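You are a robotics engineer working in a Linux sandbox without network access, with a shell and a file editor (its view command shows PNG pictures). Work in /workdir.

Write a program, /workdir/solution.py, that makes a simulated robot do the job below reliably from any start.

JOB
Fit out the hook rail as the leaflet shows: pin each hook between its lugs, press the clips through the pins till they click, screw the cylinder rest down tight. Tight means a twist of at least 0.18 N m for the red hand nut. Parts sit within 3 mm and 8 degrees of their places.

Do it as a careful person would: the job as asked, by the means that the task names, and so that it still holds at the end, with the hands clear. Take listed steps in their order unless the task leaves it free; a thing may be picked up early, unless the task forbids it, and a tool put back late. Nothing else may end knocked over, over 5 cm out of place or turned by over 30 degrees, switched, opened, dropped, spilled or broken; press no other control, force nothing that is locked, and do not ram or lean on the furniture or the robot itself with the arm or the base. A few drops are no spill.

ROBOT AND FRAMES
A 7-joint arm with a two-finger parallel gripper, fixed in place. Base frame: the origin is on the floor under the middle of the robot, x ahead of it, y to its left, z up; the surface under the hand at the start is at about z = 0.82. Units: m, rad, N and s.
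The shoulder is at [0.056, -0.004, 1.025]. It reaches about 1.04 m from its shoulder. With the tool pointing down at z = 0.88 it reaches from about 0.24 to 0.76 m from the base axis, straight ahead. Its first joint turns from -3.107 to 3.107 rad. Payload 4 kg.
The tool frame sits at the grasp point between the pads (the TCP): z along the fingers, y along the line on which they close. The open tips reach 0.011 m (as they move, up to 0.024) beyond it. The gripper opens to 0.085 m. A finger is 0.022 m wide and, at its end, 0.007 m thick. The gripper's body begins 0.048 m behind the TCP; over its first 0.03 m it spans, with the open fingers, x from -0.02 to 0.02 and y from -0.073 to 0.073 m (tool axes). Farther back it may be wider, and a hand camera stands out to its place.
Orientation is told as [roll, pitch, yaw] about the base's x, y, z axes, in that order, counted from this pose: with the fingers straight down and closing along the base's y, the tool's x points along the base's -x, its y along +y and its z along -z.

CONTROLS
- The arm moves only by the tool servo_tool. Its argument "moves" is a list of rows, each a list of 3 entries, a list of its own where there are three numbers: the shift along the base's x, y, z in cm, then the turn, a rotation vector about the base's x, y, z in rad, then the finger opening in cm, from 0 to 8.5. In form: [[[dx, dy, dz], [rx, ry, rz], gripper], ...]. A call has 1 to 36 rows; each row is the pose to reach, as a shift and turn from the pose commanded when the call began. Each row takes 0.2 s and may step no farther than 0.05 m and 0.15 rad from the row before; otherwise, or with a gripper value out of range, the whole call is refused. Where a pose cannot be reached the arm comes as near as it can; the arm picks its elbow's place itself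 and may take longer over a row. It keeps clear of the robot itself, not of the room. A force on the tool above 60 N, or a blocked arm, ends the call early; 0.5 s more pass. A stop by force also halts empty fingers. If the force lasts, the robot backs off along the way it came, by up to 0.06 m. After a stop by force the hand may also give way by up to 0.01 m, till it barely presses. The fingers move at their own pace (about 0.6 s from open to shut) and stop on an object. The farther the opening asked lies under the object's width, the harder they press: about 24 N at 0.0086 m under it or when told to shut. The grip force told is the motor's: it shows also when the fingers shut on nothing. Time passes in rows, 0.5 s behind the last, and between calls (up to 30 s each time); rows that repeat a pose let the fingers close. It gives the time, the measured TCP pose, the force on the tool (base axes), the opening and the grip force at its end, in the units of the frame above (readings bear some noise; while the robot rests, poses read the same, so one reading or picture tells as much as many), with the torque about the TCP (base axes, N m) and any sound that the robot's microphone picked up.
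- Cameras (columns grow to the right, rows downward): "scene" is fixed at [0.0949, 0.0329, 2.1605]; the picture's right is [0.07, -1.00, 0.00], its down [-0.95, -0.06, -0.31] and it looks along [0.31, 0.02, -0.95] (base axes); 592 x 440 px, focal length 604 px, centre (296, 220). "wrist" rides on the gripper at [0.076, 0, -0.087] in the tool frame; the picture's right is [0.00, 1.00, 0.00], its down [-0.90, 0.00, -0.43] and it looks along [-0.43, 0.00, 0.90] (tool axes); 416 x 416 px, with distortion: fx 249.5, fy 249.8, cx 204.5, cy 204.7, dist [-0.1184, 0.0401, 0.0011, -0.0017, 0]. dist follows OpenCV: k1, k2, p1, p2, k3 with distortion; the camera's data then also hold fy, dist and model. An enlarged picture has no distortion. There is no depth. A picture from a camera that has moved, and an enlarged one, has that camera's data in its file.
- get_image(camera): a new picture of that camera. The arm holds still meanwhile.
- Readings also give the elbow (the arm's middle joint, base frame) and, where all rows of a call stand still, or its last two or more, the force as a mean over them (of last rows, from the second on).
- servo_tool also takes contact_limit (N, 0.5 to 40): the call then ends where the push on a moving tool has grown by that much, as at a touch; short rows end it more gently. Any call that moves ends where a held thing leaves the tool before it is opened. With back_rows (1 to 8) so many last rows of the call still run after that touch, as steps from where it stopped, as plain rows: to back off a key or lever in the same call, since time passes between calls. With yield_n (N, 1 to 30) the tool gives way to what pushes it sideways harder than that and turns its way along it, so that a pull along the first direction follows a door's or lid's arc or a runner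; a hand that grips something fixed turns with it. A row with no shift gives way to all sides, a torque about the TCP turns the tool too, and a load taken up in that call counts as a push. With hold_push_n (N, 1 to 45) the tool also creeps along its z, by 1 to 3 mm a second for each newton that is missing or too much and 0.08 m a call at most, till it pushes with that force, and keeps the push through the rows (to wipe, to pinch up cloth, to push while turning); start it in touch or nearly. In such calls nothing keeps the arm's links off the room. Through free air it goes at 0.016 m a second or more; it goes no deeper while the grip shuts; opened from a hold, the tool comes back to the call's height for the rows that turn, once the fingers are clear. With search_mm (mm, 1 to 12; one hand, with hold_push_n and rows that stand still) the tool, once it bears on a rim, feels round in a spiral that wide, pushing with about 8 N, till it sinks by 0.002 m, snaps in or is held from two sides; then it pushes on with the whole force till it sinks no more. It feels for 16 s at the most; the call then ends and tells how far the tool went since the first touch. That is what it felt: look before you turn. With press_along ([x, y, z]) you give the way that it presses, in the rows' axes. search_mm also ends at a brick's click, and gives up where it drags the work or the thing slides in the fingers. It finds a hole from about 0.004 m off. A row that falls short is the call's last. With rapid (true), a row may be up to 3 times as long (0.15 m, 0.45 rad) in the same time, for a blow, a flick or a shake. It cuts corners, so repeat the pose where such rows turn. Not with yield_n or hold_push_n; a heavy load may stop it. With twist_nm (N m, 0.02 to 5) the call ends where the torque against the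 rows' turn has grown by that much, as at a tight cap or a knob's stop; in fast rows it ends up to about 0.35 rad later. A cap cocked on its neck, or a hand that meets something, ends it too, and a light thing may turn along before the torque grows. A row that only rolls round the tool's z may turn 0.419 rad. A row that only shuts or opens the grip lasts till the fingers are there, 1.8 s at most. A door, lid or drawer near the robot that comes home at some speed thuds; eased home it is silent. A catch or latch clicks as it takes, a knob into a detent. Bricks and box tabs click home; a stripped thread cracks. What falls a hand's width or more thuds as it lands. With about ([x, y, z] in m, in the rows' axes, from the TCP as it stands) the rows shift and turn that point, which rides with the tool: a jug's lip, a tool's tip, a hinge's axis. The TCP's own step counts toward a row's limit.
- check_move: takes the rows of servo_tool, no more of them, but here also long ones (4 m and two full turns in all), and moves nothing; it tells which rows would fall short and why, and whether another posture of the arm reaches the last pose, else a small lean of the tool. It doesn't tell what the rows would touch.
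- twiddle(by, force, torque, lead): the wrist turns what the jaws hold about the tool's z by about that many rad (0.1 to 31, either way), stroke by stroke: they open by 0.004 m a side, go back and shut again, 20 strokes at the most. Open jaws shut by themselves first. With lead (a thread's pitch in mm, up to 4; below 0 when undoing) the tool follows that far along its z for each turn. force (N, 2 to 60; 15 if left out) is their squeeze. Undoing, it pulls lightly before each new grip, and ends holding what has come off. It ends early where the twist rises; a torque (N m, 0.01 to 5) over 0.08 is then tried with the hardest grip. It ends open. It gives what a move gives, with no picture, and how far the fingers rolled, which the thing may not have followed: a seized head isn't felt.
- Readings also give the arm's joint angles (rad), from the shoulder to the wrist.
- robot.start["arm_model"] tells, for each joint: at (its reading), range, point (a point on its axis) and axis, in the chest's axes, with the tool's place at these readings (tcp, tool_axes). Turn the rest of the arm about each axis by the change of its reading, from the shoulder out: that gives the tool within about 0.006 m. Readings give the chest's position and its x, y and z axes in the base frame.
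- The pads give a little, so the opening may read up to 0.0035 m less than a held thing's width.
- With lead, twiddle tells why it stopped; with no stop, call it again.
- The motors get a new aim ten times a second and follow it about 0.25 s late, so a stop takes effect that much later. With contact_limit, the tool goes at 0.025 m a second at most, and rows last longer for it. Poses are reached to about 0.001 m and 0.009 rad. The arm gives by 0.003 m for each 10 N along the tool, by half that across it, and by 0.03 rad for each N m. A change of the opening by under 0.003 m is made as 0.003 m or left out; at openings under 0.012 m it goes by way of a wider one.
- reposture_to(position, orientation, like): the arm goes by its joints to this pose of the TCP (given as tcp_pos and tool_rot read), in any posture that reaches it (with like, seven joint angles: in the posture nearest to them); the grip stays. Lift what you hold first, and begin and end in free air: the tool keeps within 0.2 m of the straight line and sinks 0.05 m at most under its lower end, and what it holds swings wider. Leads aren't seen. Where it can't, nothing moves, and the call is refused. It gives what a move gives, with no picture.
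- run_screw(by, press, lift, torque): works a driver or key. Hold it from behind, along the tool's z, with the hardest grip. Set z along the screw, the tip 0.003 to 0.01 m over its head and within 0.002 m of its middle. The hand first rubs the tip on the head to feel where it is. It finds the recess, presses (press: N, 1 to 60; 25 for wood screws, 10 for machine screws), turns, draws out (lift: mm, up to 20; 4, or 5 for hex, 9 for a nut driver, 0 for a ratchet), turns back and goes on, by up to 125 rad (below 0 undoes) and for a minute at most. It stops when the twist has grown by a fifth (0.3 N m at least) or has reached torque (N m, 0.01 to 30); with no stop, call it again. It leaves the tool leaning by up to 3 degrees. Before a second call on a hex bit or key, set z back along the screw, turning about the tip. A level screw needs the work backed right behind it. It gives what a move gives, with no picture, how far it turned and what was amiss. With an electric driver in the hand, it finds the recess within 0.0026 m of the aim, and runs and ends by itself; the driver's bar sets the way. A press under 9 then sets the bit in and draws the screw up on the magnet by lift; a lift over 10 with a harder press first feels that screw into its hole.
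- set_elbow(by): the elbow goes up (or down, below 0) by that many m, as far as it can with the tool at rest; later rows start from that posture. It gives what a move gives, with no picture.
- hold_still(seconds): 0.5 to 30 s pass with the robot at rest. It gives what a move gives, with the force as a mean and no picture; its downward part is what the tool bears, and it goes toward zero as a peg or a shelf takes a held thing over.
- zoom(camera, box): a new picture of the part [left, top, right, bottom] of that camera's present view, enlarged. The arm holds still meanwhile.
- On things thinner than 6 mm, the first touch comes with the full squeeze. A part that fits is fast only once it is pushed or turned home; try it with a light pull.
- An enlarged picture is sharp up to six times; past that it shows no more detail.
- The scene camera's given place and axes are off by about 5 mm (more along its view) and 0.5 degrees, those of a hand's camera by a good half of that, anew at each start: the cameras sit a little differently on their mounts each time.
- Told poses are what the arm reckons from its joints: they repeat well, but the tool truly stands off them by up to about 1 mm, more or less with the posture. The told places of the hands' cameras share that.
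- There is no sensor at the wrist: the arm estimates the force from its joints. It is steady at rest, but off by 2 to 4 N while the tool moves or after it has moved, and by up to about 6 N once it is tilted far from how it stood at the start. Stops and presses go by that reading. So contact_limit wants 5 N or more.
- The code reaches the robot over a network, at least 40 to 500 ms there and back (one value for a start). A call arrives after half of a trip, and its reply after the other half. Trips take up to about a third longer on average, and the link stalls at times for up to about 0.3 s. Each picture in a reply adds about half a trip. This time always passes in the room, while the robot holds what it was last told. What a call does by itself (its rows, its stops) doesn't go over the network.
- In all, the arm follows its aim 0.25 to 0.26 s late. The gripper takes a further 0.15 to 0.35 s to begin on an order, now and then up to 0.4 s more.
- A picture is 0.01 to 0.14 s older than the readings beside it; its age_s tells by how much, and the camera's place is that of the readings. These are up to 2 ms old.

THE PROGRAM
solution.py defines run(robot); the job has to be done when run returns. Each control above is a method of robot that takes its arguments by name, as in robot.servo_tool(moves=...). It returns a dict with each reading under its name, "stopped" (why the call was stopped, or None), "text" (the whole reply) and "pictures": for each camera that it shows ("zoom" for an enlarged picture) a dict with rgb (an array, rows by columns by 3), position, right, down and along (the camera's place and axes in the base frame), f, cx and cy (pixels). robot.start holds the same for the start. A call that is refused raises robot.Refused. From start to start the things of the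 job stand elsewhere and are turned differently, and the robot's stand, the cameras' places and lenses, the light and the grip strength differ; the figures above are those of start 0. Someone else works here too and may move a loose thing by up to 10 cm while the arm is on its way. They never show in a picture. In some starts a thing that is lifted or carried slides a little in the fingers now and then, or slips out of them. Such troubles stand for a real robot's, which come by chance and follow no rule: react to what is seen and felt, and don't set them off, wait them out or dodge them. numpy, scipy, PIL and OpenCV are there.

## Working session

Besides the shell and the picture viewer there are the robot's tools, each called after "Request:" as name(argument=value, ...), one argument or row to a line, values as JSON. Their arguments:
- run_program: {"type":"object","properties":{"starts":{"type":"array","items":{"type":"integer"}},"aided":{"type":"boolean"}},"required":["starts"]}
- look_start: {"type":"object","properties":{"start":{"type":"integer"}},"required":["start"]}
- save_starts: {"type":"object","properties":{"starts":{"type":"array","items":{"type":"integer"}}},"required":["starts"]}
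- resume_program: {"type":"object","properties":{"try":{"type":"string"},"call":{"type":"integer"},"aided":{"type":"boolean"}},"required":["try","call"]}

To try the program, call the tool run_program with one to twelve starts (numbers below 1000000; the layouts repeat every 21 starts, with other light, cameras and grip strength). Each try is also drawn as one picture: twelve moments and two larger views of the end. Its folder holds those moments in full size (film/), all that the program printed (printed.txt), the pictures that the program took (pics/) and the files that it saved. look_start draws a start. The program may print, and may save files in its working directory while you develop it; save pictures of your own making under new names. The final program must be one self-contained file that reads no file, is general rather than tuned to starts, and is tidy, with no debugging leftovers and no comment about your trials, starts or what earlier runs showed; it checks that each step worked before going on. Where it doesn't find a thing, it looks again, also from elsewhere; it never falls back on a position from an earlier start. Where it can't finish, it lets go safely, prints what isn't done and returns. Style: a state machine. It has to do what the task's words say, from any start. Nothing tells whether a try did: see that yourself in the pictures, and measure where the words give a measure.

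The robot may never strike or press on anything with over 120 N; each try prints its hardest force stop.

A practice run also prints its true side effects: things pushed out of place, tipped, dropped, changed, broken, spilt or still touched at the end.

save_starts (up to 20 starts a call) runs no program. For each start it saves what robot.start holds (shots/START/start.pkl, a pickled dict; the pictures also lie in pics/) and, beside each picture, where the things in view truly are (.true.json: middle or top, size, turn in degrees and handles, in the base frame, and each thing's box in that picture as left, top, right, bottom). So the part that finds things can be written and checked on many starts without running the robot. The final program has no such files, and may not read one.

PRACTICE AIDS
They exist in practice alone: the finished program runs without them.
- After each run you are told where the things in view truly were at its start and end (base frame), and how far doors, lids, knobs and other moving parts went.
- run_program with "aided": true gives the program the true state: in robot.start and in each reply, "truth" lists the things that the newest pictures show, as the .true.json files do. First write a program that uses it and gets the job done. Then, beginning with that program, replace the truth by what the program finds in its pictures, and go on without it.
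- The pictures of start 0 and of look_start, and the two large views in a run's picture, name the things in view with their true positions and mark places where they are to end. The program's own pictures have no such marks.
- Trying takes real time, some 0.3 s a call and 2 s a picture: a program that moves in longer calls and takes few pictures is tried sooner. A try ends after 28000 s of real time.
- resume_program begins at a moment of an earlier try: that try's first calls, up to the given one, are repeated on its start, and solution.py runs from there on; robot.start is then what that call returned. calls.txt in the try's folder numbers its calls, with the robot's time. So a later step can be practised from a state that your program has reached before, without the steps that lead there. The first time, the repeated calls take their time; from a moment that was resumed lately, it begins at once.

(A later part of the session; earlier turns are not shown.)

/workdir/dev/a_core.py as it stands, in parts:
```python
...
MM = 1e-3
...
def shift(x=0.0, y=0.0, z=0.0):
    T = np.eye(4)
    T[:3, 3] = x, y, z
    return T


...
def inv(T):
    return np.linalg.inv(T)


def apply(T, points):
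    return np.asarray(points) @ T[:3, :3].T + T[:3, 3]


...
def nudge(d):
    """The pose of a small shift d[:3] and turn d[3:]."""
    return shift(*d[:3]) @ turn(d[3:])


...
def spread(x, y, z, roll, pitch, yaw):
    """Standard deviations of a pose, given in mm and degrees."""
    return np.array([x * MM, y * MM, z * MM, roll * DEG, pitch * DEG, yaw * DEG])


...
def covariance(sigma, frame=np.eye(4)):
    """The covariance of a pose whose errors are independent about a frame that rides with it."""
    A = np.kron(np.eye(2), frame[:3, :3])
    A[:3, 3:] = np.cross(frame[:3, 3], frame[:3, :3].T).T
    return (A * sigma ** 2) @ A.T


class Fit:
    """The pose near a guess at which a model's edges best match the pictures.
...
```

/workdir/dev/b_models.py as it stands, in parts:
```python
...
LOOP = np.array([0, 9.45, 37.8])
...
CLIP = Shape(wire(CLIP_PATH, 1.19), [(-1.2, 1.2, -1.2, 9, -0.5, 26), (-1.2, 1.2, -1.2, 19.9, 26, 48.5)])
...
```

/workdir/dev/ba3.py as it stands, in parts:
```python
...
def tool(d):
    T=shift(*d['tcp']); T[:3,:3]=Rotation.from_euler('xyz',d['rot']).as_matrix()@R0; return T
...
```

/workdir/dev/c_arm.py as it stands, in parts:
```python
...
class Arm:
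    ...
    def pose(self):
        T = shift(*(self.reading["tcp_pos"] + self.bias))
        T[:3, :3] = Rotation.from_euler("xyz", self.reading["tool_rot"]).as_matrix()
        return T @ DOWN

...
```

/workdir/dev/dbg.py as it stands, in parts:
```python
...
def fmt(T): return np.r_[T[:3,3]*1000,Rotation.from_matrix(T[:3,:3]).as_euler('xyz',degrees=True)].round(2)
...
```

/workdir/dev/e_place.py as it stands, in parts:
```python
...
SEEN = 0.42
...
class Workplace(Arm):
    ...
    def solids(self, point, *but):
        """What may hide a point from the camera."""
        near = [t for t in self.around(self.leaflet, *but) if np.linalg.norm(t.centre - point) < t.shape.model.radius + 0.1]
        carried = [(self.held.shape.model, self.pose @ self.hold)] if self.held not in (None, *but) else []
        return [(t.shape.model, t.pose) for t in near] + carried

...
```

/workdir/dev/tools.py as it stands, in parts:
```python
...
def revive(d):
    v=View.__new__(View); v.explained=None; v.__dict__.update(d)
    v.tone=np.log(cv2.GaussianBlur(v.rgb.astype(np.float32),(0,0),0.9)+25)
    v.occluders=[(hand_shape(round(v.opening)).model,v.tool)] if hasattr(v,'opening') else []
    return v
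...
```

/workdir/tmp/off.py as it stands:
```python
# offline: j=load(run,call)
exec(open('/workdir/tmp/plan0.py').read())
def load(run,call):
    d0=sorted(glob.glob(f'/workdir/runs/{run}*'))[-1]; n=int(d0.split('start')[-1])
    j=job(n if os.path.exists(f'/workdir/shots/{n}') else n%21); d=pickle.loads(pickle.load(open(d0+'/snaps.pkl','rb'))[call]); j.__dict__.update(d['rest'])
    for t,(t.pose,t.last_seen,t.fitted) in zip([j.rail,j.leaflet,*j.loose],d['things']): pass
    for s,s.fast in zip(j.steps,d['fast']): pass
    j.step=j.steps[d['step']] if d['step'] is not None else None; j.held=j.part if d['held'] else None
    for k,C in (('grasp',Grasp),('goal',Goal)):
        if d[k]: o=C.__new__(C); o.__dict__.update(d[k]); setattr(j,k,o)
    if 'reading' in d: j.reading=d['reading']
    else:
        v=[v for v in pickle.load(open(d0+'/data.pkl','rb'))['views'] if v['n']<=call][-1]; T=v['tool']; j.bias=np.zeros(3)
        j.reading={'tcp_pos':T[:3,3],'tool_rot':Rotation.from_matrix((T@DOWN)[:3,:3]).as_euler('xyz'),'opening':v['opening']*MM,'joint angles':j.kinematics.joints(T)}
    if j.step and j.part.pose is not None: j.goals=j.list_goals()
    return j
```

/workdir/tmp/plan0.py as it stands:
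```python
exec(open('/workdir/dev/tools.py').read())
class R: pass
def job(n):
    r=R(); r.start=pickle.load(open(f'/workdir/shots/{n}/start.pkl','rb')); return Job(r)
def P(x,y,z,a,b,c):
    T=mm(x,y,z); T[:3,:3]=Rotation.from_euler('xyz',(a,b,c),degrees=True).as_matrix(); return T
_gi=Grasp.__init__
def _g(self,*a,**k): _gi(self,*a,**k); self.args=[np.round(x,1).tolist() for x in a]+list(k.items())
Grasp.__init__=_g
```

```bash
cd /workdir; mkdir -p tmp/dev_bak8; cp dev/*.py tmp/dev_bak8/; cat > tmp/t12.py <<'E'
exec(open('/workdir/tmp/off.py').read())
import sys,re
run=sys.argv[1]
D=pickle.load(open(f'/workdir/runs/{run}/data.pkl','rb')); S=pickle.load(open(f'/workdir/runs/{run}/snaps.pkl','rb'))
from collections import Counter
cnt=Counter(f[0][0] for f in D['fits'] if f[1]=='CLIP' and len(f[0])==1)
log=open(f'/workdir/runs/{run}/log.txt').read().split('\n')
for n in sorted(cnt):
    if cnt[n]!=76: continue
    v=revive([x for x in D['views'] if x['n']==n][0])
    fs=[f for f in D['fits'] if f[0]==[n] and f[1]=='CLIP']
    j=load(run,max(k for k in S if k<n)); o=j.solids(v.tool[:3,3],j.part); model=CLIP.model
    def merit(pose,q,first=False): return q-0.007*np.linalg.norm(apply(pose,model.points)-apply(fs[0][3],model.points),axis=1).mean()/MM+0.03*first
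    fair=[f for f in fs if f[4]>(SEEN-.04 if f is fs[0] else SEEN+.1)]
    if not fair: print(run,n,'none'); continue
    b=max(fair,key=lambda f:merit(f[3],f[4],f is fs[0]))
    rng=np.random.default_rng(0); fr=shift(*LOOP*MM); RR=[]
    for _ in range(24):
        g=b[3]@fr@nudge(rng.normal(size=6)*spread(1.5,.7,2,3,4,2))@inv(fr); RR.append(Fit([v],CLIP.model,g,covariance(spread(1.2,.7,2,3,5,2),fr),o,60))
    f=max((f for f in RR if f.count>40),key=lambda f:f.quality)
    nxt=[l for l in log if (m:=re.match(r'\[(\d+)\]',l)) and n<=int(m[1])<=n+6 and ('TROUBLE' in l or '== press' in l)]
    print(run,n,'F' if b is fs[0] else ' ',round(b[4],2),round(f.quality,2),'*' if f.quality>b[4]+.07 else ' ',fmt(inv(v.tool)@b[3]@fr).round(1),fmt(inv(v.tool)@f.pose@fr).round(1),'tip',(apply(inv(b[3]),f.pose[:3,3])/MM).round(1),nxt[0][:40] if nxt else '')
E
nproc; ls runs | grep -E '^05[679]' | timeout 550 xargs -P 4 -I{} sh -c 'OMP_NUM_THREADS=1 python3 tmp/t12.py {} > tmp/t12_{}.txt 2>&1'; cat tmp/t12_*.txt | cut -c1-220
```

```text
2
056_start22 146 F 0.68 0.7   [  -7.7   -0.1    9.8 -179.5    7.1   -0.1] [  -8.    -0.1   10.  -179.6    7.3   -0.5] tip [-0.1 -0.  -0.3] 
056_start22 150 F 0.75 0.77   [  -7.9   -0.1    9.9 -179.6    7.2   -0. ] [  -8.2   -0.2   10.2 -179.7    7.5    0.7] tip [-0.3 -0.1 -0.3] [155] == press left clip t 340
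056_start22 263 F 0.68 0.68   [  -7.7   -0.1    9.9 -179.4    7.6   -0.4] [  -7.6   -0.1    9.8 -179.5    7.4   -1.1] tip [0.1 0.  0.1] 
056_start22 270   0.8 0.8   [  -8.1   -0.     8.5 -166.9    7.8   -1.7] [  -7.9   -0.1    8.2 -166.9    7.6   -1.3] tip [0.1 0.  0.2] 
056_start22 272 F 0.8 0.81   [  -8.2   -0.     8.6 -167.1    7.7   -1.7] [  -9.2    0.     9.5 -167.1    8.4   -2.6] tip [-0.6 -0.1 -0.8] [278] == press right clip t 603
056_start23 139 F 0.68 0.71   [  -7.6   -0.1    9.4 -179.6    6.8   -0.5] [  -9.6    0.1   11.6 -179.7    8.1   -1.2] tip [-1.3 -0.1 -1.9] 
056_start23 143 F 0.74 0.76   [  -7.8   -0.3    9.7 -179.9    6.9   -0.2] [ -8.9  -0.3  10.9 180.    7.8   0.2] tip [-0.7 -0.1 -1.1] [148] == press left clip t 343
056_start23 282 F 0.71 0.71   [  -8.4   -0.1    9.5 -179.1    6.8   -0.1] [  -8.7   -0.     9.7 -179.     6.9   -1.1] tip [-0.1  0.  -0.2] 
056_start23 289 F 0.75 0.76   [  -8.6   -0.1    9.7 -178.9    6.8   -0.1] [  -8.7   -0.1    9.8 -178.9    7.    -0.2] tip [ 0.   0.  -0.1] [291] == press right clip t 675
056_start24 280 F 0.64 0.64   [  -8.4    0.     9.3 -179.4    6.6   -0. ] [  -9.1    0.1   10.1 -179.5    7.    -0.7] tip [-0.5 -0.1 -0.7] 
056_start24 286 F 0.68 0.69   [  -8.7   -0.4    9.6 -180.     6.8    0.1] [ -9.3  -0.4  10.3 179.9   7.1  -0.1] tip [-0.5 -0.1 -0.6] [288] == press left clip t 573
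056_start24 346 F 0.65 0.68   [  -7.    -0.    14.  -173.    10.3    0.7] [  -7.1    0.    14.2 -172.7   10.6    1. ] tip [-0.   0.  -0.2] [352] == press left clip t 691
056_start24 348 F 0.66 0.68   [  -7.2   -0.    14.3 -172.9   10.7    0.7] [  -8.8   -0.1   16.4 -173.3   11.8   -0.5] tip [-1.2 -0.3 -1.7] [352] == press left clip t 691
056_start24 459 F 0.67 0.66   [  -8.     0.1   10.1 -179.5    5.6    0.7] [  -8.7    0.    10.8 -179.5    6.     0.8] tip [-0.5 -0.  -0.7] 
056_start24 467 F 0.72 0.73   [  -8.3   -0.1   10.4 -179.7    5.7    1. ] [  -9.9   -0.2   12.1 -179.9    6.7    1.6] tip [-1.2 -0.2 -1.5] 
056_start26 149 F 0.6 0.63   [  -8.6    0.1    9.  -179.1    7.5    0.5] [ -11.     0.4   12.7 -178.7    7.5    1.6] tip [-3.  -0.2 -3.4] 
056_start26 153   0.65 0.67   [  -9.4   -0.1    5.6 -162.5    7.1   -0.4] [ -10.2   -0.1    6.4 -162.5    8.1   -1.7] tip [-0.3 -0.1 -0.7] 
056_start26 157 F 0.64 0.66   [  -9.6    0.1    5.6 -162.2    7.5   -1. ] [ -10.1    0.1    6.2 -162.5    8.3   -2.4] tip [-0.2 -0.2 -0.5] 
056_start26 213 F 0.69 0.68   [ -3.4  14.   21.1  33.   89.6 123.4] [ -4.3  14.   22.3 -57.4  88.9  33.3] tip [-1.2  0.7  0.1] 
056_start26 217 F 0.69 0.71   [ -3.7  13.8  21.3 -26.5  89.1  64.3] [ -4.8  14.1  22.7 -34.6  87.9  57.2] tip [-0.9  0.4  0.5] 
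056_start26 239 F 0.61 0.61   [   7.5    0.    21.2 -179.9   47.2  179.3] [  6.1  -0.1  23.9 179.1  46.5 178.7] tip [-1.4 -0.6 -2.8] 
056_start26 246 F 0.78 0.78   [   7.5   -0.3   21.2 -178.5   47.   180. ] [   7.3   -0.3   21.6 -178.4   47.1 -179.9] tip [-0.1 -0.  -0.5] 
056_start26 456 F 0.61 0.61   [  -8.5    0.1    9.6 -179.5    7.3    0.4] [  -9.4    0.2   10.5 -179.6    7.8   -2.2] tip [-0.3  0.  -0.8] 
056_start26 463   0.71 0.72   [  -8.9    0.     8.8 -170.8    7.4    0.3] [  -9.7    0.1    9.7 -170.9    8.2   -0.7] tip [-0.4 -0.1 -0.8] [469] == press right clip t 982
056_start26 465 F 0.73 0.73   [  -8.9    0.     8.8 -170.9    7.5    0.3] [  -9.     0.     8.9 -170.9    7.6    0.5] tip [-0. -0. -0.] [469] == press right clip t 982
056_start27 157 F 0.66 0.67   [  -8.6   -0.     9.5 -177.4    6.9   -0.2] [  -9.3    0.1   10.2 -177.5    7.2   -1.9] tip [-0.3 -0.  -0.6] 
056_start27 161 F 0.74 0.75   [  -8.8   -0.1    9.6 -177.5    6.9   -0. ] [  -9.2   -0.1   10.1 -177.7    7.1   -0.7] tip [-0.2 -0.1 -0.4] 
056_start27 279 F 0.69 0.71   [  -8.8   -0.1   10.6 -178.     7.1   -0.4] [  -9.4   -0.    11.2 -178.1    7.5   -1.3] tip [-0.4 -0.1 -0.6] 
056_start27 286 F 0.77 0.77   [  -9.    -0.1   10.8 -177.9    7.2   -0.5] [  -9.6   -0.1   11.4 -178.     7.7   -1.3] tip [-0.3 -0.  -0.6] 
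056_start28 261 F 0.73 0.74   [  -8.3    0.1   10.3 -179.5    6.9   -1. ] [  -8.7    0.2   10.7 -179.6    7.1   -2.6] tip [-0.1  0.  -0.4] 
056_start28 267 F 0.78 0.79   [  -8.7   -0.    10.6 -179.6    7.3   -0.6] [  -9.1   -0.    11.  -179.7    7.5   -0.6] tip [-0.3 -0.  -0.4] [273] == press left clip t 602
056_start28 493 F 0.74 0.74   [  -7.8    0.2    9.5 -179.5    6.9   -0.4] [  -7.5    0.2    9.1 -179.5    6.7   -0.7] tip [0.3 0.  0.3] 
056_start28 500   0.77 0.77   [  -8.1    0.2    7.9 -168.5    7.1   -0.3] [  -7.8    0.2    7.6 -168.5    6.8    0.1] tip [0.1 0.1 0.3] [506] == press right clip t 1104
056_start28 502 F 0.8 0.79   [  -8.1    0.1    7.9 -168.6    7.1   -0.5] [  -8.1    0.2    7.8 -168.6    7.    -0.8] tip [0.1 0.  0.1] [506] == press right clip t 1104
056_start28 531 F 0.79 0.8   [  -8.7    0.2    9.6 -175.6    3.3    1.3] [  -9.2    0.2   10.1 -175.5    3.6    0.5] tip [-0.2 -0.  -0.5] 
056_start28 533 F 0.79 0.79   [  -8.5    0.2    9.4 -175.6    3.1    2.5] [  -8.4    0.2    9.2 -175.6    3.1    2.6] tip [0.1 0.  0.1] [539] !! TROUBLE the right clip stuck 15
056_start28 541 F 0.8 0.81   [  -8.5    0.2    9.3 -175.5    3.4    2.7] [  -8.2    0.2    9.1 -175.5    3.3    2.8] tip [0.2 0.  0.2] 
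056_start28 543 F 0.8 0.81   [  -8.4    0.2    9.3 -175.5    3.2    2.8] [  -8.4    0.2    9.3 -175.5    3.2    2.4] tip [ 0. -0.  0.] [549] !! TROUBLE the right clip stuck 15
056_start28 551 F 0.81 0.82   [  -8.4    0.1    9.3 -175.5    3.2    2.9] [  -8.2    0.1    9.1 -175.5    3.2    2.6] tip [0.2 0.1 0.2] 
056_start28 552 F 0.81 0.82   [  -8.3    0.2    9.2 -175.5    3.2    2.9] [  -8.2    0.2    9.1 -175.5    3.     2.7] tip [0.  0.  0.1] 
057_start29 171 F 0.69 0.7   [  -7.8    0.    10.1 -178.3    7.6   -1. ] [  -8.9    0.1   11.2 -178.4    8.2   -3.2] tip [-0.5 -0.  -1. ] 
057_start29 175 F 0.72 0.74   [  -8.1   -0.1   10.3 -178.6    7.7   -0.6] [  -9.5   -0.2   11.8 -178.7    8.7   -0.4] tip [-0.9 -0.1 -1.3] [178] == press left clip t 339
057_start29 430 F 0.68 0.7   [  -8.1   -0.    10.2 -179.7    7.2   -0.3] [  -9.3    0.1   11.5 -179.8    7.7   -2.7] tip [-0.6 -0.  -1.1] 
057_start29 437 F 0.73 0.74   [  -8.4   -0.1   10.5 -179.6    7.3   -0.4] [  -9.3   -0.1   11.4 -179.7    7.8   -0.6] tip [-0.6 -0.1 -0.8] 
057_start31 140 F 0.71 0.71   [  -8.7    0.     9.8 -178.1    6.8   -0.2] [  -9.2    0.1   10.4 -178.2    7.1   -1.8] tip [-0.2 -0.  -0.5] 
057_start31 146 F 0.75 0.76   [  -9.2   -0.1    9.4 -172.9    6.7    0.7] [  -9.    -0.2    9.1 -172.9    6.4    1.8] tip [-0.1 -0.   0.2] [151] == press left clip t 331
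057_start31 148 F 0.77 0.77   [  -9.2    0.     9.4 -172.6    6.9    0.3] [  -9.9    0.1   10.1 -172.5    7.5    0.1] tip [-0.3 -0.1 -0.6] [151] == press left clip t 331
057_start31 303 F 0.66 0.67   [  -8.7   -0.2    9.9 -179.     7.6    1.3] [  -9.     0.1   10.2 -178.8    7.6   -0.9] tip [ 0.   0.  -0.3] 
057_start31 310 F 0.78 0.78   [  -8.9   -0.1   10.2 -178.8    7.6    0.8] [  -9.    -0.1   10.2 -178.9    7.6    0.4] tip [-0.  -0.  -0.1] [312] == press right clip t 656
057_start32 149 F 0.59 0.61   [  -8.3    0.     9.8 -179.8    7.5   -0. ] [ -9.4   0.2  10.9 179.9   8.1  -4.7] tip [-0.1  0.1 -1. ] 
057_start32 153 F 0.64 0.67   [ -8.8  -0.5  10.3 179.5   7.6  -0.1] [-11.2  -0.3  12.8 179.9   9.1   1. ] tip [-1.9  0.  -2.2] 
057_start32 278 F 0.6 0.63   [  -7.9    0.1   10.4 -179.3    8.1   -0.2] [  -8.9    0.2   11.4 -179.3    8.7   -1.5] tip [-0.5 -0.  -0.9] 
057_start32 286 F 0.71 0.71   [  -8.    -0.1   10.7 -179.2    8.3   -0.2] [  -7.8   -0.1   10.5 -179.2    8.2   -0.3] tip [0.1 0.  0.2] [289] == press right clip t 550
057_start33 312 F 0.7 0.71   [ -7.4  -0.1  10.  180.    7.5  -0.9] [ -8.   -0.1  10.7 179.8   7.8  -1.6] tip [-0.3 -0.  -0.6] 
057_start33 318   0.74 0.76   [  -8.    -0.1    8.  -164.2    6.8   -0.9] [  -8.7   -0.1    8.8 -163.6    8.5   -1.4] tip [ 0.4  0.2 -0.8] 
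057_start33 322 F 0.58 0.72 * [  -9.    -0.4    7.6 -162.8    4.1   -1.3] [  -9.4   -0.     5.3 -162.5    7.6   -1.7] tip [2.1 0.6 2.3] 
057_start33 324   0.7 0.71   [  -9.8   -0.     5.7 -162.5    8.1   -2.1] [  -9.6    0.     5.5 -162.5    8.    -2.5] tip [0.2 0.1 0.1] 
057_start33 326 F 0.73 0.73   [  -9.8    0.     5.7 -162.4    8.    -2.2] [  -9.2   -0.     5.1 -162.4    7.5   -1.4] tip [0.3 0.1 0.5] 
057_start33 431 F 0.76 0.77   [ -4.1  13.7  20.8  32.4  89.6 123. ] [  -4.5   13.8   21.4 -161.    89.3  -71.1] tip [-1.3  0.9 -0.1] [433] !! TROUBLE the arm stopped (stoppe
057_start33 473 F 0.74 0.77   [  -4.    13.5   20.4  166.7   89.7 -102.4] [  -5.1   13.7   21.8 -132.7   88.8  -42.1] tip [-1.9  1.2  0.2] 
057_start33 478 F 0.8 0.81   [  -4.4   13.5   20.8 -163.9   89.7  -72.6] [  -4.7   13.5   21.2 -162.5   88.6  -72. ] tip [-1.2  0.8 -0.1] 
057_start33 501 F 0.66 0.67   [ -5.    0.1  19.9 178.7  30.   -0.7] [ -4.7   0.   19.5 178.2  29.6  -1.6] tip [0.4 0.  0.2] 
057_start33 506   0.7 0.7   [ -6.4   0.1  18.6 166.5  30.   -1. ] [ -8.6  -0.2  21.2 166.   33.2  -0.5] tip [-1.5 -0.  -0.9] [511] == press left clip t 1008
057_start33 508 F 0.66 0.68   [ -6.8  -0.1  19.  165.7  29.8  -1.7] [ -8.4  -0.2  20.9 165.6  32.1  -1.2] tip [-1.1  0.  -0.7] [511] == press left clip t 1008
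057_start33 664 F 0.69 0.71   [  -8.5   -0.1   10.5 -179.8    7.6   -0.6] [  -9.2   -0.2   11.2 -179.9    8.1    0. ] tip [-0.5 -0.1 -0.6] 
057_start33 671 F 0.73 0.75   [  -8.8   -0.2   10.8 -179.8    7.5   -1. ] [ -10.    -0.2   12.  -180.     8.3   -0.3] tip [-0.9 -0.1 -1. ] [674] == press right clip t 1321
057_start34 154 F 0.6 0.61   [  -8.5   -0.2   10.1 -179.6    6.8   -0.4] [-10.8  -0.5  12.7 179.9   8.4   0.3] tip [-1.7 -0.2 -2.2] 
057_start34 158 F 0.67 0.69   [  -8.7   -0.5   10.3 -179.9    6.7   -0.4] [  -9.8   -0.5   11.6 -180.     7.5   -0. ] tip [-0.8 -0.1 -1.1] [164] !! TROUBLE the left clip stuck 16 
057_start34 166 F 0.66 0.68   [  -8.9   -0.5   10.6 -179.7    6.9   -0.3] [ -10.7   -0.5   12.6 -179.9    8.1    0.2] tip [-1.3 -0.1 -1.8] [169] == press left clip t 344
057_start34 167 F 0.68 0.69   [  -9.1   -0.5   10.8 -179.8    7.    -0.2] [  -9.6   -0.5   11.3 -179.8    7.3    0.8] tip [-0.5 -0.1 -0.4] [169] == press left clip t 344
057_start34 266 F 0.61 0.62   [  -8.7   -0.2    9.8 -179.9    7.4   -0.5] [-10.9  -0.4  12.2 179.5   9.    0. ] tip [-1.6 -0.2 -2. ] 
057_start34 273 F 0.7 0.72   [  -9.    -0.3   10.2 -179.9    7.6   -0.6] [ -9.9  -0.4  11.2 179.9   8.2  -0.6] tip [-0.6 -0.1 -0.9] [275] == press right clip t 564
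057_start35 489 F 0.77 0.77   [  3.3 -13.7  21.1  68.7  89.3 -21.4] [   3.8  -13.6   20.3 -155.5   89.6  115. ] tip [ 0.2  0.2 -0. ] 
057_start35 493 F 0.7 0.68   [  3.  -13.8  21.5  32.6  88.5 -56.9] [  3.2 -13.7  21.2 169.1  89.6  80.6] tip [-0.9 -0.5  0.1] 
057_start35 513 F 0.78 0.79   [  7.6   0.2  21.2 179.5  46.1 179.3] [  6.5   0.   23.  179.1  46.4 178.4] tip [-0.3 -0.  -2.1] 
057_start35 519 F 0.82 0.83   [   7.4   -0.    21.3 -179.5   46.2  179.5] [   7.1   -0.    21.9 -179.6   46.3  179.4] tip [-0.1 -0.  -0.6] 
059_start36 168 F 0.69 0.71   [  -7.8    0.1    9.7 -176.8    7.8   -0.2] [  -8.     0.2    9.9 -176.7    7.9   -1.4] tip [ 0.   0.  -0.2] 
059_start36 174 F 0.73 0.74   [  -7.8   -0.     9.7 -176.9    7.7    0.1] [  -8.4   -0.    10.4 -177.     8.1   -0. ] tip [-0.4 -0.1 -0.6] 
059_start36 296 F 0.68 0.7   [   4.9   -0.    17.8 -179.6   -0.4  179.5] [   5.2    0.    17.4 -179.6   -0.3  178.8] tip [-0.1 -0.   0.4] 
059_start36 303 F 0.74 0.75   [   4.6   -0.1   18.  -179.5   -0.2  179.8] [   4.1   -0.1   18.8 -179.5   -0.6  179.4] tip [ 0.4 -0.  -0.8] 
059_start37 142 F 0.69 0.7   [  -8.     0.     9.7 -179.5    6.9   -0.3] [  -8.2    0.     9.9 -179.6    7.    -0.9] tip [-0.  -0.  -0.1] 
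059_start37 146 F 0.72 0.75   [  -8.6   -0.3   10.3 -179.9    7.2    0.4] [  -9.8   -0.3   11.6 -179.7    8.3    1.4] tip [-0.8 -0.  -1.2] [149] == press left clip t 314
059_start37 318 F 0.68 0.68   [  -8.5    0.     9.5 -176.5    7.3   -0.5] [  -9.2    0.    10.2 -176.5    7.9   -0.1] tip [-0.4 -0.  -0.6] 
059_start37 325 F 0.74 0.75   [  -8.7   -0.     9.6 -176.5    7.4   -0.8] [  -9.6    0.1   10.6 -176.6    7.9   -3.3] tip [-0.5 -0.  -0.9] [328] == press right clip t 692
059_start38 206 F 0.6 0.61   [  -7.7    0.1   10.  -179.5    7.3   -0.3] [  -8.9    0.1   11.4 -179.6    8.    -0.9] tip [-0.8 -0.  -1.2] 
059_start38 210   0.65 0.66   [  -9.    -0.4   10.1 -173.4    7.5    0.4] [ -10.4   -0.3   11.7 -172.9    8.4    2.1] tip [-1.2 -0.1 -1.4] [214] == press left clip t 448
059_start38 212 F 0.64 0.66   [  -9.1   -0.1   10.4 -172.9    7.9    0.5] [  -9.8   -0.1   11.1 -173.1    8.4   -0.8] tip [-0.4 -0.1 -0.6] [214] == press left clip t 448
059_start38 358 F 0.6 0.61   [  -8.3   -0.     9.9 -179.2    7.6   -1. ] [ -10.     0.1   11.7 -179.4    8.5   -2. ] tip [-1.1 -0.1 -1.6] 
059_start38 365   0.6 0.71 * [  -8.7   -1.1   12.6 -165.6    3.4   -2.5] [  -9.6   -0.1    9.3 -164.2    9.1   -1.8] tip [3.  0.8 3.6] [370] !! TROUBLE the right clip stuck 11
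059_start38 367 F 0.55 0.7 * [  -8.6   -1.2   12.6 -166.5    2.3   -3.3] [  -9.9   -0.     9.5 -164.7    9.    -3. ] tip [3.3 0.9 3.3] [370] !! TROUBLE the right clip stuck 11
059_start38 372 F 0.57 0.71 * [  -8.5   -1.1   12.5 -166.1    2.8   -3.5] [  -9.6   -0.1    9.1 -164.7    8.3   -1.6] tip [2.9 0.7 3.5] 
059_start38 374 F 0.59 0.74 * [  -8.5   -1.1   12.3 -166.2    2.9   -3.8] [  -9.7   -0.1    9.3 -164.8    8.2   -2.2] tip [2.5 0.6 3.2] 
059_start38 384   0.57 0.7 * [  -8.6   -1.3    8.5 -164.4    3.5   -4.7] [ -10.1   -0.1    6.2 -162.8    8.9   -2.6] tip [2.3 0.6 2.6] 
059_start38 386 F 0.55 0.68 * [  -8.5   -1.3    8.2 -164.5    3.5   -4.5] [ -10.7   -0.1    6.8 -162.9    9.2   -2.9] tip [1.7 0.4 1.7] [391] !! TROUBLE the right clip stuck 13
059_start38 393 F 0.56 0.69 * [  -8.3   -1.2    8.  -164.3    3.5   -4.7] [ -11.6   -0.     7.7 -162.9    9.8   -3.5] tip [0.9 0.1 0.8] 
059_start38 400 F 0.5 0.58 * [  -8.4   -1.4    7.9 -164.8    3.4   -4.4] [  -9.6    0.2    5.8 -162.3    7.8   -1.7] tip [1.8 0.6 2.3] 
059_start38 444 F 0.62 0.64   [ -3.9  14.1  21.3  86.1  88.8 176.7] [ -4.7  14.1  22.3  39.1  89.1 130.4] tip [-0.7  0.4  0.2] 
059_start38 450 F 0.64 0.67   [  -3.9   13.6   21.1 -115.9   89.5  -25.1] [  -5.5   14.    23.5 -156.2   87.3  -66.8] tip [-4.1  2.6  0.3] 
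059_start38 472 F 0.65 0.64   [   7.1   -0.3   21.3 -178.8   45.5 -178.8] [   6.4   -0.1   22.5 -178.8   45.7 -178.1] tip [-0.3 -0.1 -1.3] 
059_start38 478 F 0.77 0.78   [   7.1   -0.4   21.4 -178.3   45.4 -178.1] [   6.9   -0.3   21.9 -178.1   45.5 -177.6] tip [-0.1 -0.  -0.5] 
059_start39 182 F 0.67 0.68   [  -8.3    0.    10.5 -180.     7.5   -0.7] [ -9.5   0.2  11.8 179.8   8.   -3.8] tip [-0.5  0.  -1.2] [188] == press left clip t 376
059_start39 186 F 0.72 0.75   [ -8.9  -0.3  11.  179.6   7.7  -0.2] [ -9.7  -0.2  12.  179.5   8.2  -0.2] tip [-0.6 -0.1 -0.8] [188] == press left clip t 376
059_start39 368 F 0.66 0.68   [  -7.9    0.    10.  -178.     7.7   -0.4] [  -9.     0.2   11.2 -178.2    8.3   -3. ] tip [-0.6 -0.  -1.1] 
059_start39 376 F 0.76 0.76   [  -8.1   -0.1   10.2 -178.     7.7   -0.4] [  -8.2   -0.    10.3 -178.     7.8   -0.4] tip [-0.1 -0.  -0.1] [378] == press right clip t 770
059_start40 145 F 0.63 0.64   [  -7.5    0.3    9.9 -178.6    7.3   -0. ] [  -8.2    0.3   10.5 -178.8    7.5   -2.7] tip [-0.2 -0.  -0.6] 
059_start40 151   0.57 0.7 * [  -6.8   -0.9   10.6 -165.5    3.7   -0.5] [  -8.3    0.     8.7 -164.6    7.7   -1.3] tip [1.4 0.4 2. ] 
059_start40 153 F 0.53 0.67 * [  -7.7   -0.2    9.7 -165.3    4.3    0. ] [  -8.7    0.3    9.2 -164.6    8.2   -2.6] tip [1.6 0.5 0.6] [159] !! TROUBLE the left clip stuck 14 
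059_start40 161   0.66 0.69   [  -8.3    0.2    8.7 -164.4    7.5   -1. ] [  -9.     0.3    9.5 -164.5    8.5   -3.1] tip [-0.2 -0.  -0.7] [165] == press left clip t 336
059_start40 163 F 0.65 0.67   [  -8.3    0.3    8.7 -164.4    7.7   -1.6] [  -8.7    0.3    9.1 -164.6    8.2   -3.2] tip [-0.2 -0.1 -0.3] [165] == press left clip t 336
059_start40 331 F 0.62 0.63   [  -7.9    0.2    9.1 -179.1    7.3   -0.1] [ -10.2    0.6   12.6 -178.6    7.4    1. ] tip [-2.9 -0.2 -3.2] 
059_start40 338 F 0.72 0.74   [  -8.     0.1    9.3 -179.3    7.1   -0.6] [  -8.4    0.1    9.7 -179.4    7.3   -1.5] tip [-0.1 -0.  -0.3] [343] == press right clip t 699
059_start42 141 F 0.65 0.66   [  -7.7   -0.    10.4 -179.9    7.2   -0.2] [  -6.9    0.     9.5 -179.9    6.6   -0.9] tip [0.7 0.  0.8] 
059_start42 147 F 0.7 0.74   [ -8.2  -0.4  11.  179.6   7.3   0.1] [ -9.8  -0.4  12.9 179.5   8.4   0.9] tip [-1.3 -0.1 -1.6] 
059_start42 252 F 0.64 0.65   [  -8.5    0.1    9.2 -177.6    7.6   -0.4] [  -8.6    0.     9.2 -177.6    7.6   -0.9] tip [ 0.  0. -0.] 
059_start42 259 F 0.74 0.75   [  -8.7   -0.1    9.5 -177.6    7.8   -0.1] [  -8.6   -0.1    9.4 -177.7    7.7   -0.2] tip [0.1 0.  0.1] 
```

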